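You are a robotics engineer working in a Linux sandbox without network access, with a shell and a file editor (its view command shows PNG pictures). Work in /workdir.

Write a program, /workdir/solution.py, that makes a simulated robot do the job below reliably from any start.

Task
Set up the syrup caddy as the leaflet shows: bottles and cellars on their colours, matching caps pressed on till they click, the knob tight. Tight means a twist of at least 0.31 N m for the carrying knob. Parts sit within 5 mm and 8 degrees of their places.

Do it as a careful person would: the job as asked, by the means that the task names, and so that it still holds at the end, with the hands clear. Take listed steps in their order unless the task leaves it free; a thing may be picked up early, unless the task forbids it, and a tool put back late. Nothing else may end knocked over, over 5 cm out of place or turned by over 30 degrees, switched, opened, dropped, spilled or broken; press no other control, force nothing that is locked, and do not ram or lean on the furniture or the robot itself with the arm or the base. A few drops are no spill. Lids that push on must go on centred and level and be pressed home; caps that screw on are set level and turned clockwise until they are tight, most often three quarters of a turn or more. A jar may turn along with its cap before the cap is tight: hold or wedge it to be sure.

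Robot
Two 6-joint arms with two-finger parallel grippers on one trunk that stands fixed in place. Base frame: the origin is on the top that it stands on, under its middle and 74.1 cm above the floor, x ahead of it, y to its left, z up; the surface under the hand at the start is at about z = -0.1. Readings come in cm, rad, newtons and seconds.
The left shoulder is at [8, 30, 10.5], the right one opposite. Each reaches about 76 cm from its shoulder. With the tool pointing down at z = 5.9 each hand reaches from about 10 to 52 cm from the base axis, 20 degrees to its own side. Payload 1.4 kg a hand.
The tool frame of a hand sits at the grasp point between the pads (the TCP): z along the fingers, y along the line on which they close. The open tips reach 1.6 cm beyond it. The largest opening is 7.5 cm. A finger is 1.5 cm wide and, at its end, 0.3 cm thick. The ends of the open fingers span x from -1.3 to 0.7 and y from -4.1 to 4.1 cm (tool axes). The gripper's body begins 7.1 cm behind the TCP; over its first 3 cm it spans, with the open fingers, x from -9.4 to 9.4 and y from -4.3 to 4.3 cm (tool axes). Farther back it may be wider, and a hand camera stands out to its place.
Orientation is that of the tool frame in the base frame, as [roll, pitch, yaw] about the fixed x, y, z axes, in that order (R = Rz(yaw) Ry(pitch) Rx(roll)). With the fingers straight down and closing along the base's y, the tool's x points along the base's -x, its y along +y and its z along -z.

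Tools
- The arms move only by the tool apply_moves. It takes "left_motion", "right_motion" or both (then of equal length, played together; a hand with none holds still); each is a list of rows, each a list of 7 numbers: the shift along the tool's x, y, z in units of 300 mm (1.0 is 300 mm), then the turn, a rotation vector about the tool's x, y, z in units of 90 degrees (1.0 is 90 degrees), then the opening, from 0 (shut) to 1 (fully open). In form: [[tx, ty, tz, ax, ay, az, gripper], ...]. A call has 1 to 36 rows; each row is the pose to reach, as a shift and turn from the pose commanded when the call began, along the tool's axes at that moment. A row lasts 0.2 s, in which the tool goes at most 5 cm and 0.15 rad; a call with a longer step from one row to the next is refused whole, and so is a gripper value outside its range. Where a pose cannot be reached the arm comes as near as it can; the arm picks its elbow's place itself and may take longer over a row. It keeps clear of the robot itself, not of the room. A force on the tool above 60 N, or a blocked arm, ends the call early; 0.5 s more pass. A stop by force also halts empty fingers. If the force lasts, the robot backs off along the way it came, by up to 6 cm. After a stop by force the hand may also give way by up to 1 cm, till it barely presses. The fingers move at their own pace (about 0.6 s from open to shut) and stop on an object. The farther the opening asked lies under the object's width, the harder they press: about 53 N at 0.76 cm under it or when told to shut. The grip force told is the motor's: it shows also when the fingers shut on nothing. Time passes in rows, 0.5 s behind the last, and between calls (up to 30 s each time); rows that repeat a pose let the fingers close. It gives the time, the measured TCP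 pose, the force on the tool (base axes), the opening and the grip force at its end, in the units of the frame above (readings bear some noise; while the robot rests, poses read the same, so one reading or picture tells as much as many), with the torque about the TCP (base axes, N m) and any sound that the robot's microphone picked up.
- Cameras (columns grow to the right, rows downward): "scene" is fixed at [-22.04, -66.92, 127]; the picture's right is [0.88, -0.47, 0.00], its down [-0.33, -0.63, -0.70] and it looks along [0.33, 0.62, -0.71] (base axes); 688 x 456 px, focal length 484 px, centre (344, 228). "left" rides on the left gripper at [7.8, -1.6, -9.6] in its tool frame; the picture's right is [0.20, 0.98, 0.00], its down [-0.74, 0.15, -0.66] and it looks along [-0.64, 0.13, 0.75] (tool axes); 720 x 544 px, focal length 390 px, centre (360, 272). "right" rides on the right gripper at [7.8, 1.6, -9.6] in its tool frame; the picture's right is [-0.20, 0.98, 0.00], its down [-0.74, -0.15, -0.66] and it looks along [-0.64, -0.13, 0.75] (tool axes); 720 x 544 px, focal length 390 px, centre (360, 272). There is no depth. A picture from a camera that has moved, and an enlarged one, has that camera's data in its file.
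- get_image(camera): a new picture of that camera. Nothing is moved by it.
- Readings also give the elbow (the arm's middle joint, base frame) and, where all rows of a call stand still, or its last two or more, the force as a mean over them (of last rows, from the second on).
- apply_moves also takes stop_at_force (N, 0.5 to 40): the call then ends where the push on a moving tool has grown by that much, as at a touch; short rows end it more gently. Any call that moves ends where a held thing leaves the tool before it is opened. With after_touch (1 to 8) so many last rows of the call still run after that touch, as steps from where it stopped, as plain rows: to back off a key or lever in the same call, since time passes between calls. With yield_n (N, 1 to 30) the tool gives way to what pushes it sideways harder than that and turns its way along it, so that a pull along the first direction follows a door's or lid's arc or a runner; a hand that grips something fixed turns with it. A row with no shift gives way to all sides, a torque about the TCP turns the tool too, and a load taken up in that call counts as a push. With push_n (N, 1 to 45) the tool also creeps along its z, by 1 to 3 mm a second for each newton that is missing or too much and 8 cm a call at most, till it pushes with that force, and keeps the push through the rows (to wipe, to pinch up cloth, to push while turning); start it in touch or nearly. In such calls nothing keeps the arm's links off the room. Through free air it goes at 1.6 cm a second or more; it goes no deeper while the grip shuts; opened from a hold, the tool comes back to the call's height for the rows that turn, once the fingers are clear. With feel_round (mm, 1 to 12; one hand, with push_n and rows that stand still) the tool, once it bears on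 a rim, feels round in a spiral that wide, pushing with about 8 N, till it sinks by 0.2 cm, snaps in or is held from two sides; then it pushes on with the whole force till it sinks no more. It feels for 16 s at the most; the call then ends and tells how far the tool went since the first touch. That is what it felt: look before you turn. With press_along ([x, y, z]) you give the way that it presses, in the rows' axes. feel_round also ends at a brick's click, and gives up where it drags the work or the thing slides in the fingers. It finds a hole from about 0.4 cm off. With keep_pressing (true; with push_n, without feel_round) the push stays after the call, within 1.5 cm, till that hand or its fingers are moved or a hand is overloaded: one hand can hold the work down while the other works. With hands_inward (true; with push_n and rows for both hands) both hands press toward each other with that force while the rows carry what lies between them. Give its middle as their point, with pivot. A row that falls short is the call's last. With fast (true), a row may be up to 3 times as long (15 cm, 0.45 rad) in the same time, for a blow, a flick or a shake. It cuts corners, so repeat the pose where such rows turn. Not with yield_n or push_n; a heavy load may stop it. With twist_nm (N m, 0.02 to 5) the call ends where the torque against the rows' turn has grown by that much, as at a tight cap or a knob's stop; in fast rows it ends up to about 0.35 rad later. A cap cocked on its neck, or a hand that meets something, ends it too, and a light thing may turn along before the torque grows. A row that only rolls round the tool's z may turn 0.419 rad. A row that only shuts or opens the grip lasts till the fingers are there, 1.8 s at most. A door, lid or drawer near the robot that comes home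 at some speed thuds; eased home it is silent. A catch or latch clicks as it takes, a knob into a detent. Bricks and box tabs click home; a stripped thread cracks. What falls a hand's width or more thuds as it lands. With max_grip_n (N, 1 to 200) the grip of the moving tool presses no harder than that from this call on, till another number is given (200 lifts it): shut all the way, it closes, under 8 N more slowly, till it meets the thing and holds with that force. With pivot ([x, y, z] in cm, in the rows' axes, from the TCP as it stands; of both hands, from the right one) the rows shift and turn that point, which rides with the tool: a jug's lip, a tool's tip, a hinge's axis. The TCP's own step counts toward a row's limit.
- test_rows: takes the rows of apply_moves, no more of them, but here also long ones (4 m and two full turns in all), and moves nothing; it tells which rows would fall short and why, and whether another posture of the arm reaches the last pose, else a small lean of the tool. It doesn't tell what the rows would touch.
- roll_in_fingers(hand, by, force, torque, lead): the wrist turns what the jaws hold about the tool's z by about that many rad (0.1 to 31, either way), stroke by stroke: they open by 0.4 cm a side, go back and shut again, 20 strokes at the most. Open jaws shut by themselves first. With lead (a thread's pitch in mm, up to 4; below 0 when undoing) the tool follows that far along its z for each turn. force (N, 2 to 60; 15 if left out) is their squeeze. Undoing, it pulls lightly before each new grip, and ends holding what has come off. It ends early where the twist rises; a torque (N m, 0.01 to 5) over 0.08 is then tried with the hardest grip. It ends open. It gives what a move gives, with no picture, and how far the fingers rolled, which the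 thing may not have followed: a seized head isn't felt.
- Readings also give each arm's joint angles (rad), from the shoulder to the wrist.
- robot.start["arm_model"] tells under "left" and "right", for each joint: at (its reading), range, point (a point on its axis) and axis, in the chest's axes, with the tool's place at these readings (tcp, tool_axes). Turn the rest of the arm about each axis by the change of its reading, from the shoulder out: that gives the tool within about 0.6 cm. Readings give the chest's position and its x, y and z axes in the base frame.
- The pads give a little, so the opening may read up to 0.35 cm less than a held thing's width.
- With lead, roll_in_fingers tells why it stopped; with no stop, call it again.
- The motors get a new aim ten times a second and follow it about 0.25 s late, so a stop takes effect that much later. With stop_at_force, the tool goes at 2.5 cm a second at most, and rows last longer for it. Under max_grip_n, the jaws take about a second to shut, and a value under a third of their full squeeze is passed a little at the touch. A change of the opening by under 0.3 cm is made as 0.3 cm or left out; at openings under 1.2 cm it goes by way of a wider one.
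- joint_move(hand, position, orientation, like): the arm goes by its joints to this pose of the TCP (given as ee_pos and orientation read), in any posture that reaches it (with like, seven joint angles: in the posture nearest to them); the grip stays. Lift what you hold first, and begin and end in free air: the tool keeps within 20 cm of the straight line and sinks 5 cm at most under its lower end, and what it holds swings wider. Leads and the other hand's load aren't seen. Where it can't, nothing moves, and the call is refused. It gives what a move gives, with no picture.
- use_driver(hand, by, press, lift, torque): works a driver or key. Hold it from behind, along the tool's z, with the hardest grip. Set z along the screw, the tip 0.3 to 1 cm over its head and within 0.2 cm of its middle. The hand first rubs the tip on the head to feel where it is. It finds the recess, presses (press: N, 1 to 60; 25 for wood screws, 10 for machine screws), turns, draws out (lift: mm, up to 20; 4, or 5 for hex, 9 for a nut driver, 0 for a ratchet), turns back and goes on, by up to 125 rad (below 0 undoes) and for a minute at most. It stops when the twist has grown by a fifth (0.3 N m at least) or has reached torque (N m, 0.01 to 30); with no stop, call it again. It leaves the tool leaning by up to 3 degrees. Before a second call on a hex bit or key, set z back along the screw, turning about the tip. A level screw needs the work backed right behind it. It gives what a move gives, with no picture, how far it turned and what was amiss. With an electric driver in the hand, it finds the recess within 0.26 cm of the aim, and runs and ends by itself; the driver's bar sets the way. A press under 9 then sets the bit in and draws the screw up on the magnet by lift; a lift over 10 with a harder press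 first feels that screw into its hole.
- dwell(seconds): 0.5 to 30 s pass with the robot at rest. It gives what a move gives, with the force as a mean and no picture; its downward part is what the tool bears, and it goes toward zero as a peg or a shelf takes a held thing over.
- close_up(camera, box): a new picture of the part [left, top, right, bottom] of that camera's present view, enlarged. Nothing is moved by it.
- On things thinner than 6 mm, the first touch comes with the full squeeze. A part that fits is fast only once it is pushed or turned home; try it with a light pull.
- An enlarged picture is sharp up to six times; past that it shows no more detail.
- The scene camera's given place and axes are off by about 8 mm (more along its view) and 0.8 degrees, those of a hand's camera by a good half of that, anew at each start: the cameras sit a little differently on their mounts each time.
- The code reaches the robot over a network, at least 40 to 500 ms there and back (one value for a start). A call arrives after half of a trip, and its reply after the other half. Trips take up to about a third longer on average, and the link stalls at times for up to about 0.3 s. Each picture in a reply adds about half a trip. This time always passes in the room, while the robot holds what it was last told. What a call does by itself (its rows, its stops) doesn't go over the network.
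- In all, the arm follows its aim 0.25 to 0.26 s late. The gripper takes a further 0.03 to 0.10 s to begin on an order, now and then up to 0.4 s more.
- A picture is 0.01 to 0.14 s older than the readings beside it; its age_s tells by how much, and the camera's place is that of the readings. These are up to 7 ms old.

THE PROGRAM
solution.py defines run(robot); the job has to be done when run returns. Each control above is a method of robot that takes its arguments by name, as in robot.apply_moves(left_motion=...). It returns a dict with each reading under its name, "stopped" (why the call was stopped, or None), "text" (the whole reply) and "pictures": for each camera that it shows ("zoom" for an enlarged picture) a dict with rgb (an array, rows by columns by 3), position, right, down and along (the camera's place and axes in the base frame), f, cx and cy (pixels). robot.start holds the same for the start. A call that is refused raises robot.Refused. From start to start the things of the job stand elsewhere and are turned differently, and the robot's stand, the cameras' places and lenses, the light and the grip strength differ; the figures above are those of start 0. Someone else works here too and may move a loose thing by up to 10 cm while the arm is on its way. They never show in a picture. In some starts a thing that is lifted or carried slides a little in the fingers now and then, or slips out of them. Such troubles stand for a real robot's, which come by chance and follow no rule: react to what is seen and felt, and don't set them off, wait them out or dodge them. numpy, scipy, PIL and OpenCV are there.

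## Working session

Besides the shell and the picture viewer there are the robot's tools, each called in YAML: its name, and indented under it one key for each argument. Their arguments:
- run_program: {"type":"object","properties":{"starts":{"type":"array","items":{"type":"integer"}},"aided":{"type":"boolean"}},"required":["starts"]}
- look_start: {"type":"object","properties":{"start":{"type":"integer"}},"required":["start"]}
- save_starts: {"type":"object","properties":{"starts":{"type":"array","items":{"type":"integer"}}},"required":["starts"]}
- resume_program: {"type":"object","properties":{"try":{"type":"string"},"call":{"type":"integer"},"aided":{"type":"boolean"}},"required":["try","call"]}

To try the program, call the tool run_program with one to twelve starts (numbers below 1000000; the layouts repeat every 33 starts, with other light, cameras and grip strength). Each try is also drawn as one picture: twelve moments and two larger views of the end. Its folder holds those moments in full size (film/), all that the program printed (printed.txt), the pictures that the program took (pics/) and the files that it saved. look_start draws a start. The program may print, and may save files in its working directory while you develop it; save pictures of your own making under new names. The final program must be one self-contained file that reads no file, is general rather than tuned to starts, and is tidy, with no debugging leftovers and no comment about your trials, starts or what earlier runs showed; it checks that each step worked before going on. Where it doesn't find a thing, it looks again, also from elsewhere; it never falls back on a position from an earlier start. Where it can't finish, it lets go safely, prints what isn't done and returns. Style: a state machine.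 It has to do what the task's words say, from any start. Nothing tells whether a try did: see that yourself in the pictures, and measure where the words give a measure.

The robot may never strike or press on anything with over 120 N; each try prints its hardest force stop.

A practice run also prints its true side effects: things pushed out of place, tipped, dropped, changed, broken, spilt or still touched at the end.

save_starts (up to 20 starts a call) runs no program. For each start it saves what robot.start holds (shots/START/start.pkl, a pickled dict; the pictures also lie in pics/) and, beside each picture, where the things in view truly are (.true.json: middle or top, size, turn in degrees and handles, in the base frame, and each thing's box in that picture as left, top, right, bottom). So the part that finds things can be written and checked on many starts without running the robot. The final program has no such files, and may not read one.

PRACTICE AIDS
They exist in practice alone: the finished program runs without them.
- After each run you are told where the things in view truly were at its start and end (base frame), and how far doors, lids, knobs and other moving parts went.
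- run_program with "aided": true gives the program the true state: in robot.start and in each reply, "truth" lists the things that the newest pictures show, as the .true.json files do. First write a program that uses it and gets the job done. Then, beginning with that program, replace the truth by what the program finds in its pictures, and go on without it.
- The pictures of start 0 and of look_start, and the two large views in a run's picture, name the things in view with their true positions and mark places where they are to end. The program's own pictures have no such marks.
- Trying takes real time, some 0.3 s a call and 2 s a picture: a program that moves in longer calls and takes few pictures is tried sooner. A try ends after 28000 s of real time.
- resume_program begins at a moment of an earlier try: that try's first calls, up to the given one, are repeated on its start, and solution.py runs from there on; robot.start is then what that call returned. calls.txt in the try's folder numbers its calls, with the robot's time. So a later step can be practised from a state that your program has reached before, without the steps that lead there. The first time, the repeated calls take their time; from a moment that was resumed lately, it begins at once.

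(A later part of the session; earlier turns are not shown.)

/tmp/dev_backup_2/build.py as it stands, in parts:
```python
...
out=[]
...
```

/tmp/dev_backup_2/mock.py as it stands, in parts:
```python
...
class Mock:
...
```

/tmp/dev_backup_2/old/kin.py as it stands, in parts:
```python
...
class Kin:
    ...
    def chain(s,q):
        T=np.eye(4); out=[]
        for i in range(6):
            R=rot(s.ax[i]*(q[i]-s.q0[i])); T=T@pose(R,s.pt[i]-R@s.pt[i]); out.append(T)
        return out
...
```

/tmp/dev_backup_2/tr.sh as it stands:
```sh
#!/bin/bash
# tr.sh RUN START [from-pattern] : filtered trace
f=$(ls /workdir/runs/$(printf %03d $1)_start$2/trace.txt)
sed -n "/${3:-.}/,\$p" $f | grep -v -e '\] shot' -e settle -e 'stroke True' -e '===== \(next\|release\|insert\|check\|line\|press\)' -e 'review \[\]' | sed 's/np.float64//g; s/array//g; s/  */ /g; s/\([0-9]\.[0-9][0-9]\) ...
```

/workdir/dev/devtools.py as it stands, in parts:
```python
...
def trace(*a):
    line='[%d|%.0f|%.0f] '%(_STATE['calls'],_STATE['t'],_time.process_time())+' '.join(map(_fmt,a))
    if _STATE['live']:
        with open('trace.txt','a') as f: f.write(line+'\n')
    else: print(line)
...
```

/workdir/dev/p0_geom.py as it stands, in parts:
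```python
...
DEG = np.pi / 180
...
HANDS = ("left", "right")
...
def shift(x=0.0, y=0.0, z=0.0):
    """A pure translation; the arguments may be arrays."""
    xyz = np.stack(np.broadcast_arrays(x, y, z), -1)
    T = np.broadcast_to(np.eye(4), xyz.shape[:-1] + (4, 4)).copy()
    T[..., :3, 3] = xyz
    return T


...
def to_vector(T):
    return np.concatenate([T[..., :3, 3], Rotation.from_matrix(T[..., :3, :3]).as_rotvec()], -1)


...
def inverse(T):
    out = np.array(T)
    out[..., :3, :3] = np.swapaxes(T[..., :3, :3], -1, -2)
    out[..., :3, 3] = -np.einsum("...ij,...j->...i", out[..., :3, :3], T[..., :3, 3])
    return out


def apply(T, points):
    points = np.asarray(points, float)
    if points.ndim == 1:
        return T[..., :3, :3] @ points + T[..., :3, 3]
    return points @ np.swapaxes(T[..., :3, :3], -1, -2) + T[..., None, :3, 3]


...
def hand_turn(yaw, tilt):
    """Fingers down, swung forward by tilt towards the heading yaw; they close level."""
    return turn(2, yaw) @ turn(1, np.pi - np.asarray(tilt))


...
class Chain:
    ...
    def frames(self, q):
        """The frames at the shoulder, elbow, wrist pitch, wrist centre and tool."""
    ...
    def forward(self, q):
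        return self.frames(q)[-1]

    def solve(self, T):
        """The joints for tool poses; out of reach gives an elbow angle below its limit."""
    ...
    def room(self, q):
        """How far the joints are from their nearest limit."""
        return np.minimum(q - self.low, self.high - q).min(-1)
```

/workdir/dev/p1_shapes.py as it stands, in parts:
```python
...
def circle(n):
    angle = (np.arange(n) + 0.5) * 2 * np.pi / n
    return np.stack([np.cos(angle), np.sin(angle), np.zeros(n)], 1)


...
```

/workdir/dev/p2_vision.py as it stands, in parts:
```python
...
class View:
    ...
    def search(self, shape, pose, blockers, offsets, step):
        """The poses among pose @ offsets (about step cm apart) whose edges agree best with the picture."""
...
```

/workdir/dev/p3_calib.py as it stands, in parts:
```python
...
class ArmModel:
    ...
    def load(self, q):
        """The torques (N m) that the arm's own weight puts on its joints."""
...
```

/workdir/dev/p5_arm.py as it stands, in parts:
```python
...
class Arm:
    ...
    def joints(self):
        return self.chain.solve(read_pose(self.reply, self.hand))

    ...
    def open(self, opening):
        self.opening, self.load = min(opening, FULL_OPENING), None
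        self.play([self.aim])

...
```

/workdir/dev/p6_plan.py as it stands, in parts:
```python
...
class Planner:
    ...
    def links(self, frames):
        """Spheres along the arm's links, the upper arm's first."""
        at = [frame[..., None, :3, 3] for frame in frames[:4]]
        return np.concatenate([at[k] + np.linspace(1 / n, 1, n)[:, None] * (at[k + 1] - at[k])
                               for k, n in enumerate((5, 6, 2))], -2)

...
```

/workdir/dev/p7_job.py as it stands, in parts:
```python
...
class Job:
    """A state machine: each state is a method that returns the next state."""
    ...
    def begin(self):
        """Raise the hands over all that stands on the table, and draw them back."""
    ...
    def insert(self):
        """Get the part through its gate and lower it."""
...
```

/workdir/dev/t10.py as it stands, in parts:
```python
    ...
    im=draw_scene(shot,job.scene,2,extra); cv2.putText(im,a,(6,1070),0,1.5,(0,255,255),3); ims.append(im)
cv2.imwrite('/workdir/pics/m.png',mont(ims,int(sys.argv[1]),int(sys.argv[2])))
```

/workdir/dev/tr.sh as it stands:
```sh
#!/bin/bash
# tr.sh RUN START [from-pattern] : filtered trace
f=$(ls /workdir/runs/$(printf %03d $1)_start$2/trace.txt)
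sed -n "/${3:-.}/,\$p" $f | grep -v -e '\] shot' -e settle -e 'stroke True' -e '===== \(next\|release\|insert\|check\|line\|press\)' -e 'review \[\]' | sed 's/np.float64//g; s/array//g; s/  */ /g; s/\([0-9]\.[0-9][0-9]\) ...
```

```bash
cd /workdir; grep "stroke" runs/021_start7/trace.txt | head -50 | cut -c1-150; echo; grep "stroke" runs/021_start13/trace.txt | head -20 | cut -c1-150; echo;  W=200 dev/tr.sh 21 9 "pick red bottle" | grep -v -e "follow None" -e memory -e "\] at " | head -50
```

```text
[177|374|77] stroke True 0.68 [-0.04  0.08  0.7 ] 0.07 [-1.3  1.1  4.7] 3.50
[181|383|77] stroke True 0.66 [-0.16  0.06  0.59] 0.08 [-0.6  2.   4. ] 3.50
[185|392|77] stroke True 0.64 [-0.3   0.06  0.57] 0.08 [-0.2  2.8  4.5] 3.50
[189|400|77] stroke True 0.62 [-0.28  0.12  0.6 ] 0.07 [-1.7  1.   1.6] 3.50
[193|409|77] stroke True 0.60 [-0.41  0.03  0.53] 0.06 [0.1 2.9 4.8] 3.50
[197|417|77] stroke True 0.58 [-0.39  0.08  0.55] 0.03 [-0.6  2.   4.2] 3.47
[201|425|77] stroke True 0.56 [-0.39  0.14  0.48] 0.08 [-3.3 -0.3  0. ] 3.47
[205|434|77] stroke True 0.54 [-0.51  0.14  0.48] 0.07 [-0.9  2.5  3.9] 3.45
[209|442|77] stroke True 0.52 [-0.49  0.13  0.51] 0.05 [-2.2  1.7  3.2] 3.43
[213|451|77] stroke True 0.50 [-0.44  0.19  0.43] 0.06 [-1.4  0.5  0.9] 3.40
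[217|459|77] stroke True 0.48 [-0.46  0.27  0.43] 0.06 [-2.8  0.3  1.8] 3.38
[221|467|77] stroke True 0.45 [-0.54  0.36  0.41] 0.08 [-2.4  2.1  3.1] 3.38
[225|476|77] stroke True 0.43 [-0.61  0.37  0.4 ] 0.10 [-1.5  2.1  3.9] 3.38
[229|484|77] stroke True 0.41 [-0.67  0.5   0.35] 0.05 [-3.4  1.7  2.2] 3.38
[233|493|77] stroke True 0.39 [-0.74  0.6   0.43] 0.05 [-2.9  3.3  4.5] 3.29
[254|538|89] stroke True 0.46 [-0.1  -0.01  0.29] 0.03 [ 1.  -1.4  1.8] 3.47
[258|546|89] stroke True 0.44 [ 0.02 -0.05  0.3 ] 0.02 [ 0.  -0.1  4.6] 3.45
[262|554|89] stroke True 0.42 [-0.07 -0.04  0.33] 0.05 [ 1.5 -2.   0.3] 3.45
[266|563|89] stroke True 0.40 [ 0.01 -0.16  0.26] 0.08 [-0.1 -2.   0.2] 3.45
[270|571|89] stroke True 0.38 [-0.   -0.22  0.3 ] 0.02 [ 1.3 -2.6  0.6] 3.43
[274|580|89] stroke True 0.36 [ 0.06 -0.23  0.23] 0.02 [ 0.9 -2.   0.1] 3.43
[278|588|89] stroke True 0.34 [ 0.07 -0.34  0.25] 0.06 [ 2.7 -2.1  3.1] 3.40
[282|597|89] stroke True 0.31 [ 0.11 -0.35  0.23] 0.04 [ 3.  -2.2  1.9] 3.38
[286|605|89] stroke True 0.29 [ 0.12 -0.41  0.31] 0.02 [ 2.6 -3.6 -0.5] 3.38
[290|613|89] stroke True 0.27 [ 0.19 -0.34  0.36] 0.06 [ 3.4 -2.4  3.1] 3.38
[294|622|89] stroke True 0.25 [ 0.18 -0.4   0.25] 0.06 [ 3.  -1.9  2.7] 3.38
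[298|630|89] stroke True 0.23 [ 0.23 -0.49  0.26] 0.02 [ 2.7 -1.8  0.7] 3.38
[302|638|89] stroke True 0.21 [-0.32  0.03  0.09] 0.03 [ 0.2 -0.6 -0.8] 3.38
[303|639|89] stroke True 0.21 [-0.14 -0.13  0.12] 0.06 [ 3.3 -1.8  3.9] 3.38
[304|641|89] stroke True 0.21 [ 0.05 -0.37  0.14] 0.03 [ 2.4 -2.6  2.7] 3.38
[305|643|89] stroke True 0.21 [ 0.21 -0.48  0.18] 0.07 [ 3.9 -3.1  3.4] 3.38
[309|650|89] stroke True 0.19 [-0.41  0.05  0.08] 0.05 [ 2.4 -0.1  2.2] 3.38
[310|652|89] stroke True 0.19 [-0.21 -0.14  0.11] 0.02 [ 2.8 -1.6  5. ] 3.38
[311|653|89] stroke True 0.19 [-0.08 -0.41  0.19] 0.01 [ 2.6 -1.2  1.8] 3.38
[312|655|89] stroke True 0.19 [ 0.15 -0.56  0.21] 0.05 [ 2.8 -3.7  1.1] 3.38
[316|662|89] stroke True 0.17 [-0.48  0.03  0.09] 0.09 [ 1.6 -1.9 -0.4] 3.38
[317|664|89] stroke True 0.17 [-0.21 -0.21  0.11] 0.10 [ 1.2 -2.3  3.1] 3.38
[318|665|89] stroke True 0.17 [-0.08 -0.42  0.16] 0.03 [ 1.8 -3.7  1.3] 3.36
[319|667|89] stroke True 0.17 [ 0.13 -0.57  0.16] 0.03 [ 0.9 -2.2  2.8] 3.36
[342|714|101] stroke True 0.16 [-0.09 -0.05  0.11] 0.00 [ 1.4  0.3 -0.2] 3.40
[343|715|101] stroke True 0.16 [-0.03 -0.06  0.13] 0.04 [1.9 0.6 3.4] 3.40
[344|717|101] stroke True 0.16 [-0.15  0.01  0.13] 0.07 [1.4 1.  5.4] 3.40
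[345|719|101] stroke True 0.16 [-0.13  0.01  0.11] 0.04 [ 0.4 -0.5  1.1] 3.40
[349|726|101] stroke True 0.13 [-0.14  0.04  0.1 ] 0.04 [ 0.6 -1.3 -0.5] 3.38
[350|727|101] stroke True 0.13 [-0.09 -0.01  0.09] 0.04 [ 0.3 -1.3  2.6] 3.38
[351|729|101] stroke True 0.13 [-0.08 -0.05  0.07] 0.05 [ 1.3 -0.5  4.2] 3.38
[352|731|101] stroke True 0.13 [-0.11 -0.01  0.09] 0.06 [-1.4 -0.8  4.2] 3.38
[356|738|101] stroke True 0.11 [-0.05 -0.04  0.09] 0.02 [-0.3 -1.6  0.6] 3.38
[357|739|101] stroke True 0.11 [-0.11 -0.03  0.11] 0.05 [-0.3 -1.2  0.7] 3.38
[358|741|101] stroke True 0.11 [-0.15  0.02  0.09] 0.07 [ 0.7 -1.6  1. ] 3.38

[169|348|66] stroke True 0.72 [-0.04  0.15  0.7 ] 0.02 [-0.3 -0.5  1.2] 3.42
[173|357|66] stroke True 0.70 [-0.02  0.07  0.8 ] 0.05 [-0.9  0.4  3.1] 3.42
[177|365|66] stroke True 0.68 [0.01 0.07 0.75] 0.09 [1.5 2.4 3.8] 3.40
[181|374|66] stroke True 0.66 [ 0.19 -0.03  0.69] 0.06 [-4.  -1.3 -0.2] 3.39
[185|382|66] stroke True 0.64 [0.02 0.04 0.72] 0.04 [-1.7 -0.6  1.8] 3.39
[189|390|66] stroke True 0.62 [0.01 0.02 0.71] 0.04 [-2.  -2.1 -0.3] 3.40
[193|399|66] stroke True 0.60 [0.05 0.04 0.65] 0.06 [-0.8 -0.3  3.9] 3.42
[197|407|66] stroke True 0.58 [-0.03  0.17  0.55] 0.06 [-3.2 -3.1  0.2] 3.42
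[201|415|66] stroke True 0.55 [0.02 0.04 0.64] 0.09 [-0.5  0.4  4.3] 3.42
[205|424|66] stroke True 0.53 [-0.05  0.06  0.61] 0.07 [-2.3 -1.1  0.2] 3.42
[209|432|66] stroke True 0.51 [0.05 0.11 0.57] 0.06 [-1.4  0.3  0.5] 3.43
[213|440|66] stroke True 0.49 [0.02 0.09 0.62] 0.06 [-0.1  0.8  2.4] 3.42
[217|449|66] stroke True 0.47 [0.12 0.02 0.56] 0.09 [-1.4  1.4  1.9] 3.42
[221|457|67] stroke True 0.45 [0.02 0.09 0.41] 0.07 [0.6 1.4 3.9] 3.42
[225|466|67] stroke True 0.43 [0.05 0.   0.49] 0.08 [-0.9 -1.2  1.9] 3.42
[229|474|67] stroke True 0.41 [-0.04  0.18  0.5 ] 0.11 [-1.8 -3.1 -0.5] 3.43
[233|482|67] stroke True 0.39 [0.05 0.07 0.48] 0.04 [-1.5 -0.9 -0.1] 3.43
[237|491|67] stroke True 0.37 [0.03 0.07 0.44] 0.07 [1.2 3.1 4.8] 3.42
[241|499|67] stroke True 0.35 [0.04 0.02 0.36] 0.07 [-1.  -1.1  0.4] 3.42
[245|507|67] stroke True 0.33 [-0.05  0.11  0.43] 0.05 [0.6 2.7 4.9] 3.42

[374|837|72] ===== pick red bottle
[374|837|75] grasp left rank 0 score -0.55 tilt 4 take -0.05 set -0.38 slide 0.0 False
[376|846|75] hover 5.83 (100, 1.0) [ 0.01 0.01 -0.01 -0. -0. 0. ]
[379|852|75] gripped 4.40 4.60 28.50 [-0.08 0.12 -0.3 ]
[380|855|75] heard ['stopped in row 5 (left hand): the held thing left the tool; the commanded pose is now the measured one']
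[380|855|75] TROUBLE pick stopped in row 5 (left hand): the held thing left the tool; the commanded pose is now the measured one [ 43.9 38.1 -0.6 -75. 0. ]
[380|855|75] ===== recover red bottle
[382|858|75] ===== survey red bottle
[388|870|77] find red bottle [(0.84, [44.2, 38.2])]
[388|870|77] ===== pick red bottle
[388|870|79] grasp left rank 0 score -0.55 tilt 4 take -0.06 set -0.38 slide 0.0 False
[390|880|80] hover 5.81 (100, 0.96) [0.01 0.01 0. 0. 0. 0. ]
[393|886|80] gripped 4.51 4.60 29.70 [-0.02 -0.03 -0.11]
[396|895|81] in hand (92, 0.94, ([-0.02, -0.01, -0.04, 0.12, -0.29, -0.01])) (93, 0.96, ([-0.02, -0.01, -0.04, 0.11, -0.3 , -0.04])) [ 25.6 -0.8 4. 177. 0. ]
[398|897|81] in hand (91, 0.96, ([ 0. , -0. , -0. , -0. , 0. , -0.03])) (93, 0.94, ([ 0. , -0. , -0. , 0.02, -0.01, -0. ])) [ 25.7 -0.8 4.2 177. 0. ]
[402|904|81] peck 0 [0. 0.] [-0.06 -0.04 0.44] [ 0.04 -0.07 -0.44] [ 1. -0.3 -0.5]
[403|906|81] down 0.00 [ 0.04 -0.19 0.25] [-0.1 -0.7 0. ]
[406|908|82] check (100, 0.9) [0.17 0.11 0.01] 0.45 [ 25.8 -1. 0.2 177. 0. ] [ 28.6 5.27 -1. -88. 0. ]
[406|908|82] ===== pick yellow bottle
[406|908|84] grasp left rank 0 score -0.49 tilt 32 take -0.01 set -0.09 slide 0.0 False
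[408|918|84] hover 6.03 (90, 0.96) [-0.05 -0.02 -0.04 0. -0. -0. ]
[411|924|84] gripped 4.42 4.60 29.70 [-0.01 -0.09 -0.19]
[412|927|84] heard ['stopped in row 6 (left hand): the held thing left the tool; the commanded pose is now the measured one']
[412|927|84] TROUBLE pick stopped in row 6 (left hand): the held thing left the tool; the commanded pose is now the measured one [ 36.7 20.3 -1.4 -82. 90. ]
[412|927|84] ===== recover yellow bottle
[414|930|84] ===== survey yellow bottle
[420|947|87] find yellow bottle [(0.0, [36.9, 20.4]), (0.0, [37.2, 17.8]), (0.0, [36.2, 21.7]), (0.0, [34.0, 19.5]), (0.0, [35.0, 18.2]), (0.0, [35.4, 27.0]), (0.0, [38.8, 21.4]), (0.0, [58.3, 23.9]),
[427|967|91] find yellow bottle [(0.08, [36.1, 21.0]), (0.0, [35.5, 17.8]), (0.0, [53.7, 11.2]), (0.07, [36.3, 19.7]), (0.16, [24.1, 22.9]), (0.07, [36.6, 18.4]), (0.0, [28.7, 25.5]), (0.0, [26.4, 14.
[433|983|96] find yellow bottle [(0.0, [53.9, -4.3]), (0.08, [36.1, 21.0]), (0.0, [35.5, 17.8]), (0.06, [36.2, 19.6]), (0.07, [36.6, 18.5]), (0.0, [21.4, 16.5]), (0.0, [56.3, 11.2]), (0.11, [52.6, -2.
[440|1007|98] renewed red cap [-0.83 0.31 -0.13] 0.86
[440|1007|103] find yellow bottle [(0.08, [36.3, 20.9]), (0.0, [54.1, -4.1]), (0.0, [37.2, 19.9]), (0.0, [35.4, 18.2]), (0.0, [21.4, 16.5]), (0.08, [36.6, 18.4]), (0.0, [56.3, 11.2]), (0.11, [36.2, 19
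[440|1007|103] ===== pick yellow bottle
[440|1007|103] TROUBLE pick the yellow bottle was not found [ 36.7 20.3 -1.4 -82. 90. ]
[440|1007|103] ===== recover yellow bottle
[440|1007|103] ===== survey yellow bottle
[446|1025|105] find yellow bottle [(0.0, [56.1, 11.4]), (0.0, [35.9, 18.5]), (0.08, [35.7, 20.3]), (0.0, [35.4, 22.1]), (0.0, [33.5, 20.5]), (0.0, [33.8, 18.7]), (0.0, [34.9, 17.3]), (0.0, [32.7, 33.4
[453|1045|109] find yellow bottle [(0.12, [36.0, 22.4]), (0.0, [54.2, -3.6]), (0.08, [31.4, 33.5]), (0.0, [56.6, 11.4]), (0.12, [36.2, 19.6]), (0.0, [33.3, 20.0]), (0.0, [55.6, 9.1]), (0.0, [33.7, 18.
[460|1066|114] find yellow bottle [(0.0, [28.7, 36.2]), (0.0, [54.2, -3.8]), (0.09, [35.9, 22.3]), (0.0, [25.3, 24.4]), (0.12, [36.1, 19.9]), (0.0, [31.8, 33.6]), (0.06, [35.8, 19.0]), (0.08, [37.9, 2
[466|1084|119] find yellow bottle [(0.0, [54.2, -3.6]), (0.09, [35.9, 22.4]), (0.0, [25.3, 24.4]), (0.11, [35.8, 20.2]), (0.0, [31.8, 33.6]), (0.08, [36.5, 19.4]), (0.09, [37.8, 20.4]), (0.0, [56.6, 1
[466|1084|119] ===== pick yellow bottle
[466|1084|119] TROUBLE pick the yellow bottle was not found [ 36.7 20.3 -1.4 -82. 90. ]
[466|1084|119] ===== recover yellow bottle
[466|1084|119] ===== survey yellow bottle
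[472|1103|122] find yellow bottle [(0.0, [35.7, 18.3]), (0.0, [32.1, 33.8]), (0.0, [55.6, 11.2]), (0.0, [37.2, 18.5]), (0.0, [31.8, 31.8]), (0.0, [53.2, 11.7]), (0.0, [35.4, 19.9]), (0.0, [34.9, 21.7]
[480|1126|126] find yellow bottle [(0.0, [35.7, 18.3]), (0.07, [35.3, 19.9]), (0.0, [36.7, 22.2]), (0.0, [37.2, 18.3]), (0.0, [31.6, 33.6]), (0.0, [53.4, 11.7]), (0.0, [55.8, 11.0]), (0.0, [26.5, 14.6
[487|1146|131] find yellow bottle [(0.0, [36.9, 22.2]), (0.0, [52.5, -2.8]), (0.08, [36.2, 20.0]), (0.12, [35.8, 18.9]), (0.0, [54.1, -3.6]), (0.0, [55.9, 11.0]), (0.0, [25.2, 14.9]), (0.0, [23.6, 13.
[494|1169|137] find yellow bottle [(0.0, [36.9, 22.2]), (0.1, [36.4, 20.1]), (0.0, [52.5, -2.8]), (0.0, [54.1, -3.6]), (0.1, [35.9, 18.6]), (0.0, [55.9, 11.0]), (0.0, [18.4, 12.5]), (0.0, [37.8, 18.5]
[494|1169|137] ===== pick yellow bottle
[494|1169|137] TROUBLE pick the yellow bottle was not found [ 36.7 20.3 -1.4 -82. 90. ]
[494|1169|137] ===== recover yellow bottle
```

```bash
cd /workdir; grep -H "TROUBLE.*left the tool" runs/0*/trace.txt | sed 's/stopped in//; s/the held thing.*measured one//' | cut -c1-200; echo; for f in runs/02*/trace.txt; do echo $f $(grep -c "===== pick" $f) $(grep -B8 "heard.*left the tool" $f | grep -e "===== pick" -e grasp | cut -d' ' -f3-9 | tr '\n' ' '); done; grep -h "in hand" runs/02*/trace.txt | python -c "
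import sys,re,numpy as np
for l in sys.stdin:
    m=re.findall(r'\((\d+), ([\d.]+), array\(\[([^\]]*)\]',l)
    if len(m)==2 and float(m[1][1])>max(float(m[0][1])+.08,.55): print(l.strip()[:200])
" | head -40
```

```text
runs/020_start0/trace.txt:[100|247|53] TROUBLE pick  row 6 (left hand):  [ 38.4  35.6   0.3 -45.    0. ]
runs/021_start7/trace.txt:[116|267|63] TROUBLE pick  row 5 (left hand):  [ 18.8  17.7  -0.2 -83.    0. ]
runs/021_start9/trace.txt:[380|855|75] TROUBLE pick  row 5 (left hand):  [ 43.9  38.1  -0.6 -75.    0. ]
runs/021_start9/trace.txt:[412|927|84] TROUBLE pick  row 6 (left hand):  [ 36.7  20.3  -1.4 -82.   90. ]

runs/020_start0/trace.txt 9 pick black cellar left rank 1 score -0.77 tilt 16
runs/020_start1/trace.txt 1
runs/020_start10/trace.txt 8
runs/020_start14/trace.txt 16
runs/020_start15/trace.txt 21
runs/020_start18/trace.txt 15
runs/020_start2/trace.txt 3
runs/020_start3/trace.txt 10
runs/020_start5/trace.txt 3
runs/020_start6/trace.txt 15
runs/020_start8/trace.txt 15
runs/020_start9/trace.txt 12
runs/021_start0/trace.txt 12
runs/021_start1/trace.txt 9
runs/021_start10/trace.txt 16
runs/021_start11/trace.txt 15
runs/021_start13/trace.txt 15
runs/021_start14/trace.txt 6
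runs/021_start15/trace.txt 15
runs/021_start2/trace.txt 15
runs/021_start4/trace.txt 17
runs/021_start5/trace.txt 20
runs/021_start7/trace.txt 15 pick white cellar left rank 1 score -0.67 tilt 16
runs/021_start9/trace.txt 19 pick red bottle left rank 0 score -0.55 tilt 4 pick yellow bottle left rank 0 score -0.49 tilt 32
[79|213|48] in hand (201, 0.16, array([ 0.36,  0.32,  0.01, -1.05,  0.64,  0.11])) (210, 0.89, array([ 0.14,  0.04,  0.68, -0.07, -0.27,  0.24])) [26.3  3.5 13.7  9.   0. ]
[85|218|45] in hand (194, 0.25, array([ 0.41, -0.11, -0.12,  0.96,  0.08,  0.55])) (207, 0.88, array([ 0.08,  0.16,  0.52,  0.19, -0.17,  0.66])) [ 42.2  -1.1  14.1 -83.    0. ]
[65|182|44] in hand (70, 0.64, array([-0.19,  0.16,  0.01, -0.19, -1.18,  0.08])) (70, 0.74, array([-0.19,  0.16, -0.01,  0.15,  0.89, -0.23])) [  36.2    5.5   15.  -112.     1. ]
[147|330|64] in hand (86, 0.67, array([-0.06,  0.13, -0.01,  0.2 ,  0.46, -0.09])) (85, 0.76, array([-0.11,  0.13,  0.04,  0.08,  0.99, -0.19])) [ 36.2   5.7  15.3 -67.    0. ]
[63|171|50] in hand (72, 0.53, array([ 0.04, -0.07, -0.15,  0.25, -0.56, -0.1 ])) (72, 0.62, array([ 0.19, -0.05, -0.37,  0.33, -2.07, -0.53])) [ 21.2  13.2  14.8 151.    1. ]
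[149|384|59] in hand (39, 0.69, array([-0.05, -0.07,  0.12, -0.  , -0.2 ,  0.04])) (41, 0.8, array([ 0.16, -0.09, -0.45, -0.03, -1.81,  0.15])) [  39.3    6.1   15.2 -168.     1. ]
[427|865|84] in hand (91, 0.72, array([ 0.  ,  0.1 ,  0.09, -0.01, -2.77,  0.01])) (89, 0.9, array([-0.04,  0.08,  0.09,  0.38, -3.63, -0.29])) [ 31.6   7.5   3.9 -13.    3. ]
[538|1022|109] in hand (38, 0.74, array([-0.02, -0.02,  0.02,  0.47,  0.15,  0.13])) (36, 0.83, array([-0.01, -0.02,  0.29, -0.36,  5.82,  0.38])) [  39.5   -3.5    2.5 -102.     0. ]
[432|850|77] in hand (92, 0.75, array([-0.12, -0.08, -0.01,  0.07,  0.76, -0.08])) (90, 0.84, array([-0.  , -0.12, -0.25,  0.03, -0.33, -0.11])) [  31.7   11.     4.5 -107.     1. ]
[393|784|77] in hand (93, 0.73, array([-0.06,  0.19, -0.05, -0.52,  0.61,  0.39])) (93, 0.9, array([ 0.1 ,  0.22, -0.37, -0.25, -0.22,  0.81])) [ 32.1 -14.3   4.8 -58.    2. ]
[560|1033|85] in hand (95, 0.8, array([ 0.  ,  0.14, -0.04,  0.29, -0.79, -0.19])) (95, 0.91, array([ 0.09,  0.15, -0.18,  0.12, -0.27, -0.3 ])) [ 32.5 -14.2   4.6 -50.    1. ]
[651|1165|87] in hand (93, 0.19, array([-0.14,  0.09, -0.05,  0.48,  0.39, -0.36])) (94, 0.58, array([-0.02, -0.02, -1.38,  0.01, -1.26, -0.07])) [ 32.7 -14.7   4.2 -56.   22. ]
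[491|1028|142] in hand (60, 0.17, array([ 0.2 , -0.07, -0.04, -0.06, -1.01,  0.04])) (55, 0.93, array([ -0.16,   0.04,  -0.31,   0.59, -14.97,  -1.9 ])) [  14.3  -11.1   15.  -115.    33. ]
```

```bash
cd /workdir/dev; cat > x3.py <<'E'

def experiment(job,label):
    import re,time
    job.begin()
    rng=np.random.default_rng(1); out=[]
    def test(arm,path):
        moves=to_vector(inverse(arm.chain.forward(arm.aim))@arm.chain.forward(path))
        rows=np.c_[moves/arm.ROW_UNITS,np.ones(len(path))]
        return job.robot.test_rows(**{arm.hand+'_motion':rows.tolist()})['text']
    t0=time.time()
    for n in range(1400):
        arm=job.arms[n%2]; c=arm.chain
        while True:
            if n%4<2: q=rng.uniform((-2.2,-1.2,0.5,0.6,-1.0,-1.9),(2.2,1.0,2.6,1.45,1.0,1.9))
            else: q=c.solve(shift(rng.uniform(0,30),rng.uniform(-50,50),rng.uniform(2,25))@hand_turn(rng.uniform(-4,4),rng.uniform(-45,55)*DEG))
            T=c.forward(q)
            if c.room(q)>.02 and 2<T[2,3]<30 and -3<T[0,3]<26: break
        path=np.linspace(arm.aim,q,37)[1:]
        try:
            a=test(arm,path); m=re.search(r'rows? (\d+)',a); b=None; fine=None
            if n<12: trace(n,a)
            if m and 'meet' in a:
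                k=int(m.group(1))-1; lo=path[k-2] if k>1 else arm.aim
                fine=np.vstack([np.linspace(arm.aim,lo,13)[1:],np.linspace(lo,path[k],25)[1:]]); b=test(arm,fine)
            out.append((arm.hand,path,a,fine,b))
        except job.robot.Refused as e: trace('refused',e)
        if time.time()-t0>900: break
    pickle.dump((out,[a.aim for a in job.arms],[a.joints() for a in job.arms]),open('tests.pkl','wb')); trace(n,time.time()-t0)
E
python build.py dev x3.py
```

```text
2134 lines
```

run_program:
  starts: [1]

```text
start 1: the program ran to its end; ended at 154 s after 1729 calls; force stops 0; side effects: none; picture: runs/022_start1/film.png
truly, at the start (base frame, cm): syrup caddy base middle [21.2, 6.8, 7.2], turned -3.0 degrees; maple syrup bottle middle [36.2, 27.9, 5.2], turned -84.0 degrees; cherry syrup bottle middle [34.7, 41.8, 5.2], turned -84.0 degrees; blueberry syrup bottle middle [35.5, 34.8, 5.2], turned -84.0 degrees; apple syrup bottle middle [28.8, 37.7, 5.2], turned -84.0 degrees; guide plate middle [38.0, -15.3, 2.9], turned -82.0 degrees; short spacer middle [23.4, -12.1, 1.7], turned 59.0 degrees; long spacer middle [27.5, -19.8, 3.4], turned 127.0 degrees; hotcake sign middle [21.5, -22.2, 4.1], turned -82.0 degrees; yellow pour cap middle [18.5, 27.7, 2.0], turned 82.0 degrees; red pour cap middle [24.3, 26.6, 2.0], turned -84.0 degrees; blue pour cap middle [23.5, 33.6, 2.0], turned -84.0 degrees; green pour cap middle [29.9, 30.2, 2.0], turned -84.0 degrees; grey drying tray middle [26.5, 33.9, 0.5], turned -84.0 degrees; brown drying tray middle [31.3, -16.3, 0.8], turned -82.0 degrees; teal t-shirt middle [26.4, -40.7, 2.2], its own corners (two of the hem, then the upper outer ends) [[23.6, -35.9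, 0.3], [27.0, -41.0, 0.1], [20.6, -44.6, 0.1], [37.4, -35.1, 0.1]], the middle of its top edge [30.4, -44.9, 0.2], 22% lying open
truly, at the end (base frame, cm): syrup caddy base middle [21.2, 6.8, 7.2], turned -3.0 degrees; maple syrup bottle middle [36.2, 27.9, 5.2], turned -84.0 degrees; cherry syrup bottle middle [34.7, 41.8, 5.2], turned -84.0 degrees; blueberry syrup bottle middle [35.5, 34.8, 5.2], turned -84.0 degrees; apple syrup bottle middle [28.8, 37.7, 5.2], turned -84.0 degrees; small salt cellar middle [16.2, 36.8, 4.1], turned -84.0 degrees; small pepper cellar middle [16.5, 42.3, 4.1], turned -84.0 degrees; guide plate middle [38.0, -15.3, 2.9], turned -82.0 degrees; short spacer middle [23.4, -12.1, 1.7], turned 59.0 degrees; yellow pour cap middle [18.5, 27.7, 2.0], turned 82.0 degrees; red pour cap middle [24.3, 26.6, 2.0], turned -84.0 degrees; blue pour cap middle [23.5, 33.6, 2.0], turned -84.0 degrees; green pour cap middle [29.9, 30.2, 2.0], turned -84.0 degrees; teal t-shirt middle [26.4, -40.7, 2.2], its own corners (two of the hem, then the upper outer ends) [[23.6, -35.9, 0.3], [27.0, -41.0, 0.1], [20.6, -44.6, 0.1], [37.4, -35.1, 0.1]], the middle of its top edge [30.4, -44.9, 0.2], 22% lying open; grey drying tray middle [26.5, 33.9, 0.5], turned -84.0 degrees; brown drying tray middle [31.3, -16.3, 0.8], turned -82.0 degrees
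```

```bash
cd /workdir; cut -c1-400 runs/022_start1/trace.txt | head -40; tail -1 runs/022_start1/trace.txt; python -c "
import pickle,re,collections
out,aims,js=pickle.load(open('runs/022_start1/tests.pkl','rb'))
c=collections.Counter(re.sub(r'[\d.]+','N',m) for o in out for m in re.findall(r'row \d+: ([^;]*);',o[2])[:1]); print(c); print(aims,js)
"
```

```text
[7|9|0] 0 every row is in reach
[8|9|0] 1 every row is in reach
[9|9|0] 2 every row is in reach
[10|9|0] 3 every row is in reach
[11|9|0] 4 every row is in reach
[12|9|0] 5 every row is in reach
[13|9|0] 6 left hand would fall short: row 26, 27, 28, 29, 30, 31, 32, 33, 34, 35, 36 (row 26: the arm would meet the robot's body; short by 0.6 cm and 0.017 rad; no clear posture reaches the last pose from here)
[15|9|0] 7 right hand would fall short: row 35, 36 (row 35: the arm would meet the robot's body; short by 0.4 cm and 0.017 rad; no clear posture reaches the last pose from here; it does with the tool turned by [-0.122, 0.227, 0.0] rad about the base axes)
[17|9|0] 8 every row is in reach
[18|9|0] 9 every row is in reach
[19|9|0] 10 left hand would fall short: row 24, 25, 26, 27, 28, 29, 30, 31, 32, 33, 34, 35, 36 (row 24: the arm would meet the robot's body; short by 0.5 cm and 0.07 rad; no clear posture reaches the last pose from here)
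[21|9|0] 11 every row is in reach
[1729|9|5] 1399 261.75
[1729|9|5] 1399 261.75
Counter({"the arm would meet the robot's body": 287, 'joint N at its end (N is at the shoulder)': 82, 'the arm would meet the other arm': 36, 'joint N, N at its end (N is at the shoulder)': 7})
[array([ 1.74532925e-01, -4.39303596e-01,  1.74407007e+00,  1.40049387e+00,
        2.74725930e-17,  6.70751679e-17]), array([-3.49065850e-01, -4.39592978e-01,  1.74448985e+00,  1.40036347e+00,
        8.00700291e-17,  1.51931310e-16])] [array([ 0.17427264, -0.43146053,  1.73646508,  1.40060629,  0.00441368,
        0.00605511]), array([-3.46541727e-01, -4.35883300e-01,  1.73927985e+00,  1.39619438e+00,
       -9.52062216e-04, -5.37735226e-03])]
```

```bash
cd /tmp/o; cat > c.py <<'E'
import sys; sys.path.insert(0,'/workdir/dev')
from mock import *
import re
out,aims,js=pickle.load(open('/workdir/runs/022_start1/tests.pkl','rb'))
job=Job(Mock(1)); pl=job.planner; arms={a.hand:a for a in job.arms}
ok={h:[] for h in HANDS}; edge=[]
for hand,path,a,fine,b in out:
    m=re.search(r'\(row (\d+): ([^;]*); short by ([\d.]+) cm and ([\d.]+)',a)
    if not m: ok[hand]+=list(path[8::3]); continue
    k=int(m.group(1))-1; ok[hand]+=list(path[:max(k-2,0)][::-2])
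    if b:
        m2=re.search(r'\(row (\d+): ([^;]*); short by ([\d.]+) cm and ([\d.]+)',b)
        if m2: edge.append((hand,fine[int(m2.group(1))-1],m2.group(2),float(m2.group(3)),float(m2.group(4))))
    else: edge.append((hand,path[k],m.group(2),float(m.group(3)),float(m.group(4))))
def pts(hand,q):
    arm=arms[hand]; fr=arm.chain.frames(q); local=pl.hand(arm,7.5)
    return np.concatenate([apply(fr[4],local[:,:3]),pl.links(fr)],-2),np.r_[local[:,3],np.full(13,3.8)],local
if __name__=='__main__':
    for e in edge:
        if 'joint' in e[2]: print(e[0],e[1],e[2:], arms[e[0]].chain.room(e[1]).round(2))
    print(arms['left'].chain.low,arms['left'].chain.high)
    import matplotlib; matplotlib.use('Agg'); import matplotlib.pyplot as plt
E
python c.py 2>&1 | cut -c1-170 | tail -50
```

```text
left [-1.6   0.66  0.98  1.34 -0.48  1.54] ('joint 4 at its end (1 is at the shoulder)', 2.6, 5.55) 0.2
left [-1.48  0.7   1.31  0.89 -0.75  1.72] ('joint 4 at its end (1 is at the shoulder)', 2.2, 5.323) 0.34
left [-1.47 -0.09  2.2   0.79 -0.33  1.64] ('joint 6 at its end (1 is at the shoulder)', 0.9, 2.356) 0.42
left [-1.32  0.85  0.74  1.42 -0.38  1.74] ('joint 4 at its end (1 is at the shoulder)', 2.4, 5.742) 0.11
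right [ 1.35  0.78  1.13  1.19  0.51 -1.51] ('joint 4 at its end (1 is at the shoulder)', 2.2, 5.061) 0.34
left [-1.96 -0.46  2.05  1.42  0.2   1.01] ('joint 4 at its end (1 is at the shoulder)', 0.7, 3.927) 0.11
left [-1.36  0.58  1.27  1.11 -0.55  1.69] ('joint 4 at its end (1 is at the shoulder)', 2.0, 4.974) 0.37
left [-1.34  0.07  1.88  1.42  0.11  1.64] ('joint 6 at its end (1 is at the shoulder)', 0.7, 2.618) 0.11
right [ 1.08 -1.09  2.3   1.15 -0.67 -1.72] ('joint 4 at its end (1 is at the shoulder)', 0.9, 4.294) 0.34
left [-1.5  -0.39  1.99  1.46 -0.07  1.5 ] ('joint 4 at its end (1 is at the shoulder)', 0.6, 3.054) 0.08
right [ 1.51 -0.37  2.3   1.27  0.28 -1.36] ('joint 6 at its end (1 is at the shoulder)', 0.4, 2.513) 0.26
right [ 1.43  0.32  1.82  0.86  0.59 -1.49] ('joint 6 at its end (1 is at the shoulder)', 1.0, 2.496) 0.57
right [ 1.47 -0.15  1.96  1.24  0.1  -1.46] ('joint 6 at its end (1 is at the shoulder)', 0.8, 2.653) 0.3
left [-1.48  0.37  1.31  1.4  -0.6   1.54] ('joint 4 at its end (1 is at the shoulder)', 2.0, 5.55) 0.13
left [-1.56  0.05  2.13  0.86 -0.25  1.51] ('joint 6 at its end (1 is at the shoulder)', 0.9, 2.548) 0.55
left [-1.11 -0.43  2.14  1.49  0.19  1.87] ('joint 4, 6 at its end (1 is at the shoulder)', 0.3, 2.496) 0.05
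left [-1.58 -0.34  2.17  1.09 -0.35  1.5 ] ('joint 6 at its end (1 is at the shoulder)', 0.7, 2.443) 0.45
right [ 1.4   0.39  1.3   1.5   0.38 -1.44] ('joint 4 at its end (1 is at the shoulder)', 1.6, 4.974) 0.03
left [-1.63 -0.62  2.36  1.26 -0.44  1.52] ('joint 6 at its end (1 is at the shoulder)', 0.4, 2.129) 0.28
right [ 1.29  0.42  1.31  1.34  0.21 -1.62] ('joint 4, 6 at its end (1 is at the shoulder)', 1.0, 2.496) 0.2
left [-1.53  0.31  1.35  1.5  -0.13  1.46] ('joint 4 at its end (1 is at the shoulder)', 0.9, 3.002) 0.03
right [ 1.67 -0.14  1.79  1.41  0.35 -1.26] ('joint 4 at its end (1 is at the shoulder)', 1.2, 4.102) 0.13
left [-1.46 -0.13  1.85  1.3  -0.22  1.6 ] ('joint 6 at its end (1 is at the shoulder)', 0.7, 2.443) 0.24
left [-1.72 -0.76  2.22  1.38 -0.44  1.43] ('joint 4 at its end (1 is at the shoulder)', 0.5, 3.089) 0.16
right [ 1.38 -0.39  1.91  1.46  0.49 -1.53] ('joint 4 at its end (1 is at the shoulder)', 0.9, 4.381) 0.07
right [ 1.46  0.16  1.49  1.44  0.14 -1.44] ('joint 4 at its end (1 is at the shoulder)', 1.1, 3.351) 0.1
right [ 1.6   0.36  1.65  1.09  0.28 -1.28] ('joint 6 at its end (1 is at the shoulder)', 1.2, 2.81) 0.45
right [ 1.14  0.7   1.29  1.44 -0.65 -1.73] ('joint 6 at its end (1 is at the shoulder)', 1.0, 2.81) 0.1
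left [-1.2   0.15  1.82  1.3   0.37  1.8 ] ('joint 6 at its end (1 is at the shoulder)', 0.9, 2.618) 0.24
right [ 1.26 -0.04  2.02  1.17  0.26 -1.59] ('joint 6 at its end (1 is at the shoulder)', 0.6, 2.426) 0.37
right [ 1.76 -0.03  2.14  1.12  0.57 -1.07] ('joint 6 at its end (1 is at the shoulder)', 0.8, 2.723) 0.42
right [ 1.42  0.1   1.72  1.2   0.12 -1.47] ('joint 6 at its end (1 is at the shoulder)', 1.1, 2.67) 0.34
right [ 1.48  0.15  2.03  0.88  0.45 -1.46] ('joint 6 at its end (1 is at the shoulder)', 0.9, 2.513) 0.6
right [ 1.44  0.24  1.66  1.28  0.51 -1.43] ('joint 6 at its end (1 is at the shoulder)', 0.8, 2.496) 0.25
right [ 1.44  0.77  1.07  1.07  0.55 -1.57] ('joint 4 at its end (1 is at the shoulder)', 3.0, 5.393) 0.47
right [ 1.66 -0.48  2.21  1.27  0.42 -1.24] ('joint 6 at its end (1 is at the shoulder)', 0.7, 2.548) 0.27
right [ 1.69  0.09  2.26  1.26  0.31 -1.02] ('joint 6 at its end (1 is at the shoulder)', 0.5, 2.758) 0.28
right [ 1.34 -0.4   2.36  1.06  0.49 -1.59] ('joint 6 at its end (1 is at the shoulder)', 0.5, 2.164) 0.47
right [ 1.21  0.17  1.91  0.96  0.21 -1.7 ] ('joint 6 at its end (1 is at the shoulder)', 0.9, 2.391) 0.36
left [-1.76 -0.37  1.94  1.49 -0.38  1.32] ('joint 4 at its end (1 is at the shoulder)', 0.8, 4.084) 0.04
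right [ 1.39 -0.22  2.05  1.27  0.15 -1.43] ('joint 6 at its end (1 is at the shoulder)', 0.7, 2.618) 0.27
left [-1.6   0.11  2.14  0.99 -0.47  1.36] ('joint 6 at its end (1 is at the shoulder)', 0.7, 2.496) 0.55
left [-1.76 -0.33  2.1   1.35 -0.21  1.25] ('joint 4, 6 at its end (1 is at the shoulder)', 0.6, 2.74) 0.19
left [-1.31 -0.19  1.84  1.48  0.1   1.7 ] ('joint 4 at its end (1 is at the shoulder)', 0.6, 2.758) 0.06
[-2.4  -1.54  0.44 -1.54 -1.54 -2.06] [2.4  2.06 3.05 1.54 1.54 2.06]
Traceback (most recent call last):
  File "/tmp/o/c.py", line 22, in <module>
    import matplotlib; matplotlib.use('Agg'); import matplotlib.pyplot as plt
    ^^^^^^^^^^^^^^^^^
ModuleNotFoundError: No module named 'matplotlib'
```

```bash
cd /tmp/o; sed -i '/^if __name__/,$d' c.py; cat > d.py <<'E'
from c import *
S=8
def canvas(): return np.full((640,800,3),255,np.uint8)
ims=[]
H={h:pts(h,np.array(ok[h])) for h in HANDS}
for z0,z1 in((0,5),(5,10),(10,15),(15,22),(22,30),(30,45)):
    im=canvas()
    for h,col in (('left',(0,0,255)),('right',(255,0,0))):
        P,r,local=H[h]; P=P[:,r==0].reshape(-1,3); P=P[(P[:,2]>z0)&(P[:,2]<z1)]
        u=(400-P[:,1]*S).astype(int); v=(400-P[:,0]*S).astype(int); m=(u>=0)&(u<800)&(v>=0)&(v<640); im[v[m],u[m]]=col
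    for c in((0,0),(6,30),(6,-30)):
        for r in (5,10): cv2.circle(im,(400-c[1]*S,400-c[0]*S),r*S,(0,160,0),1)
    cv2.putText(im,'%d-%d'%(z0,z1),(5,630),0,1,(0,0,0),2); ims.append(im[140:])
cv2.imwrite('/workdir/pics/m.png',np.vstack([np.hstack(ims[k:k+2]) for k in(0,2,4)]))
for e in [e for e in edge if 'body' in e[2]][:70]:
    P,r,local=pts(e[0],e[1]); P=P[:-13].tolist()+P[-8:].tolist(); P=np.array(P); r=np.r_[r[:-13],r[-8:]]; o=[]
    for c,top in(((0,0),60),((6,30),12),((6,-30),12)):
        d=np.linalg.norm(np.c_[P[:,:2]-c,np.maximum(P[:,2]-top,0)],axis=1)-r; k=d.argmin(); o.append((d[k].round(1),c,P[k].round(0).tolist(),local[k].round(1).tolist() if k<len(local) else k-len(local)))
    print(e[0],*min(o),e[3:])
E
python d.py
```

```text
left 5.4 (6, 30) [8.0, 26.0, 18.0] [8.6, -1.8, -10.5, 1.9] (0.3, 0.0)
right 5.9 (6, -30) [12.0, -32.0, 13.0] [0.9, 6.2, -5.4, 0.0] (0.3, 0.017)
left 6.3 (6, 30) [7.0, 24.0, 12.0] [0.8, -5.4, -3.4, 0.0] (0.4, 0.035)
right 1.2 (0, 0) [1.0, 1.0, 12.0] [-9.5, 6.4, -7.5, 0.0] (0.4, 0.017)
left 5.5 (6, 30) [11.0, 29.0, 14.0] [0.9, 6.2, -5.4, 0.0] (0.3, 0.0)
left 0.1 (0, 0) [0.0, -0.0, 22.0] [-0.1, -3.8, -5.6, 0.0] (0.4, 0.017)
right 1.4 (0, 0) [-1.0, -3.0, 20.0] [8.6, 1.7, -10.4, 1.9] (0.4, 0.0)
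left 8.3 (6, 30) [10.0, 36.0, 19.0] [8.6, -1.8, -10.5, 1.9] (0.3, 0.017)
right 4.3 (6, -30) [10.0, -32.0, 3.0] [0.5, -3.8, 1.6, 0.0] (0.4, 0.017)
right 5.6 (6, -30) [11.0, -28.0, 14.0] [0.9, 6.2, -5.4, 0.0] (0.3, 0.052)
left 5.9 (6, 30) [12.0, 29.0, 9.0] [0.8, 5.4, -3.4, 0.0] (0.3, 0.035)
right 4.7 (6, -30) [10.0, -28.0, 4.0] [0.5, -4.0, 1.6, 0.0] (0.3, 0.017)
right 7.5 (6, -30) [13.0, -31.0, 18.0] [8.6, 1.7, -10.4, 1.9] (0.3, 0.017)
left 6.5 (6, 30) [12.0, 29.0, 12.0] [0.9, -6.4, -7.5, 0.0] (0.3, 0.017)
right 6.2 (6, -30) [10.0, -34.0, 15.0] [-0.2, 5.7, -4.3, 0.0] (0.3, 0.035)
right 5.6 (6, -30) [10.0, -27.0, 15.0] [0.9, -6.2, -5.4, 0.0] (0.3, 0.017)
left 8.4 (6, 30) [9.0, 38.0, 11.0] [0.9, 6.4, -7.5, 0.0] (0.4, 0.017)
right 6.2 (6, -30) [5.0, -29.0, 20.0] [8.6, 1.7, -10.4, 1.9] (0.3, 0.017)
right -2.6 (0, 0) [1.0, -1.0, 35.0] 3 (0.4, 0.0)
right 5.0 (6, -30) [9.0, -30.0, 18.0] [8.6, 1.7, -10.4, 1.9] (0.4, 0.035)
right 5.6 (6, -30) [10.0, -34.0, 13.0] [0.8, 5.4, -3.4, 0.0] (0.3, 0.017)
right 9.2 (6, -30) [9.0, -22.0, 19.0] [8.6, 1.7, -10.4, 1.9] (0.3, 0.017)
left -2.6 (0, 0) [0.0, 0.0, 32.0] [-4.4, 0.0, -10.0, 2.9] (0.5, 0.017)
left 6.3 (6, 30) [11.0, 26.0, 13.0] [-7.7, 6.3, -6.6, 0.0] (0.3, 0.017)
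right 7.7 (6, -30) [5.0, -31.0, 22.0] [8.6, 1.7, -10.4, 1.9] (0.4, 0.035)
left -1.0 (0, 0) [1.0, -0.0, 16.0] [8.6, -1.8, -10.5, 1.9] (0.3, 0.0)
right 6.0 (6, -30) [8.0, -25.0, 14.0] [0.8, -5.0, -2.5, 0.0] (0.4, 0.017)
left 10.1 (6, 30) [9.0, 40.0, 4.0] [0.5, 4.0, 1.6, 0.0] (0.3, 0.035)
right 2.9 (0, 0) [2.0, 2.0, 15.0] [-5.3, 6.4, -7.5, 0.0] (0.4, 0.017)
left 7.3 (6, 30) [13.0, 35.0, 13.0] [8.6, -1.8, -10.5, 1.9] (0.3, 0.017)
left 4.8 (6, 30) [4.0, 33.0, 15.0] [0.8, -5.4, -3.4, 0.0] (0.3, 0.017)
left 7.8 (6, 30) [9.0, 23.0, 11.0] [0.9, -6.4, -7.5, 0.0] (0.4, 0.035)
right 3.4 (6, -30) [5.0, -27.0, 16.0] [8.6, 1.7, -10.4, 1.9] (0.4, 0.017)
right 7.4 (6, -30) [11.0, -35.0, 12.0] [0.9, -6.2, -5.5, 0.0] (0.2, 0.052)
right 6.8 (6, -30) [13.0, -31.0, 9.0] [0.5, 3.8, 1.6, 0.0] (0.3, 0.017)
right 7.9 (6, -30) [15.0, -30.0, 16.0] [8.6, 1.7, -10.4, 1.9] (0.3, 0.052)
right 3.2 (0, 0) [3.0, 2.0, 13.0] [0.9, 6.4, -7.5, 0.0] (0.3, 0.017)
right 7.0 (6, -30) [8.0, -33.0, 20.0] [8.6, 1.7, -10.4, 1.9] (0.3, 0.017)
right -1.5 (0, 0) [1.0, -2.0, 37.0] 5 (0.4, 0.035)
left 5.8 (6, 30) [11.0, 29.0, 14.0] [0.7, -3.8, -1.4, 0.0] (0.3, 0.0)
right 0.2 (0, 0) [-0.0, 0.0, 16.0] [0.9, 5.5, -5.4, 0.0] (0.3, 0.0)
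left 0.8 (0, 0) [4.0, 1.0, 32.0] 3 (0.4, 0.017)
left 3.0 (0, 0) [2.0, -2.0, 17.0] [0.9, -6.2, -5.4, 0.0] (0.4, 0.017)
left 10.4 (6, 30) [11.0, 38.0, 20.0] [8.6, -1.8, -10.5, 1.9] (0.4, 0.035)
right 5.6 (6, -30) [4.0, -35.0, 17.0] [8.6, 1.7, -10.4, 1.9] (0.3, 0.017)
right 5.7 (6, -30) [10.0, -33.0, 13.0] [-9.5, -6.4, -7.5, 0.0] (0.2, 0.052)
right 0.5 (0, 0) [2.0, 2.0, 13.0] [8.6, 1.7, -10.4, 1.9] (0.4, 0.0)
left 5.5 (6, 30) [5.0, 35.0, 14.0] [-5.7, 6.2, -5.4, 0.0] (0.3, 0.035)
left 6.5 (6, 30) [7.0, 27.0, 20.0] [8.6, -1.8, -10.5, 1.9] (0.3, 0.017)
right 4.7 (6, -30) [10.0, -26.0, 15.0] [8.6, 1.7, -10.4, 1.9] (0.4, 0.017)
right 0.3 (0, 0) [-0.0, 0.0, 18.0] [-9.0, -1.2, -6.2, 0.0] (0.4, 0.017)
right 0.1 (0, 0) [0.0, 0.0, 25.0] [-6.2, -6.2, -5.4, 0.0] (0.1, 6.039)
left 2.5 (0, 0) [2.0, 0.0, 17.0] [-9.4, 2.3, -6.5, 0.0] (0.1, 5.358)
right 7.1 (6, -30) [12.0, -24.0, 15.0] [8.6, 1.7, -10.4, 1.9] (0.4, 0.017)
left 9.6 (6, 30) [6.0, 40.0, 6.0] [-0.8, -4.0, 1.6, 0.0] (0.3, 0.017)
right 7.2 (6, -30) [7.0, -37.0, 8.0] [0.5, 3.8, 1.6, 0.0] (0.3, 0.017)
left 3.1 (0, 0) [3.0, 1.0, 6.0] [0.5, 3.8, 1.6, 0.0] (0.3, 0.0)
right 0.1 (0, 0) [0.0, -2.0, 15.0] [8.6, 1.7, -10.4, 1.9] (0.4, 0.0)
right 4.8 (0, 0) [1.0, -5.0, 21.0] [-8.7, -6.3, -7.0, 0.0] (0.1, 5.009)
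right 4.3 (6, -30) [10.0, -28.0, 16.0] [8.6, 1.7, -10.4, 1.9] (0.3, 0.017)
left 2.4 (0, 0) [2.0, -1.0, 11.0] [-9.5, -6.4, -7.5, 0.0] (0.5, 0.017)
left 1.7 (0, 0) [1.0, 2.0, 13.0] [-9.5, 6.4, -7.5, 0.0] (0.4, 0.017)
right 7.9 (6, -30) [13.0, -27.0, 2.0] [0.7, -4.4, -0.9, 0.0] (0.3, 0.017)
right 5.8 (6, -30) [9.0, -34.0, 15.0] [0.8, 5.0, -2.5, 0.0] (0.4, 0.017)
left 7.6 (6, 30) [12.0, 27.0, 19.0] [8.6, -1.8, -10.5, 1.9] (0.3, 0.017)
left 5.8 (6, 30) [11.0, 32.0, 5.0] [0.5, 3.8, 1.6, 0.0] (0.3, 0.017)
right 6.8 (6, -30) [10.0, -25.0, 12.0] [-6.5, -6.2, -5.6, 0.0] (0.3, 0.017)
left -1.6 (0, 0) [-2.0, -1.0, 27.0] 2 (0.3, 0.017)
right 4.6 (6, -30) [12.0, -31.0, 14.0] [8.6, 1.7, -10.4, 1.9] (0.3, 0.017)
right 5.3 (6, -30) [9.0, -34.0, 13.0] [-1.1, -6.2, -5.4, 0.0] (0.3, 0.052)
```

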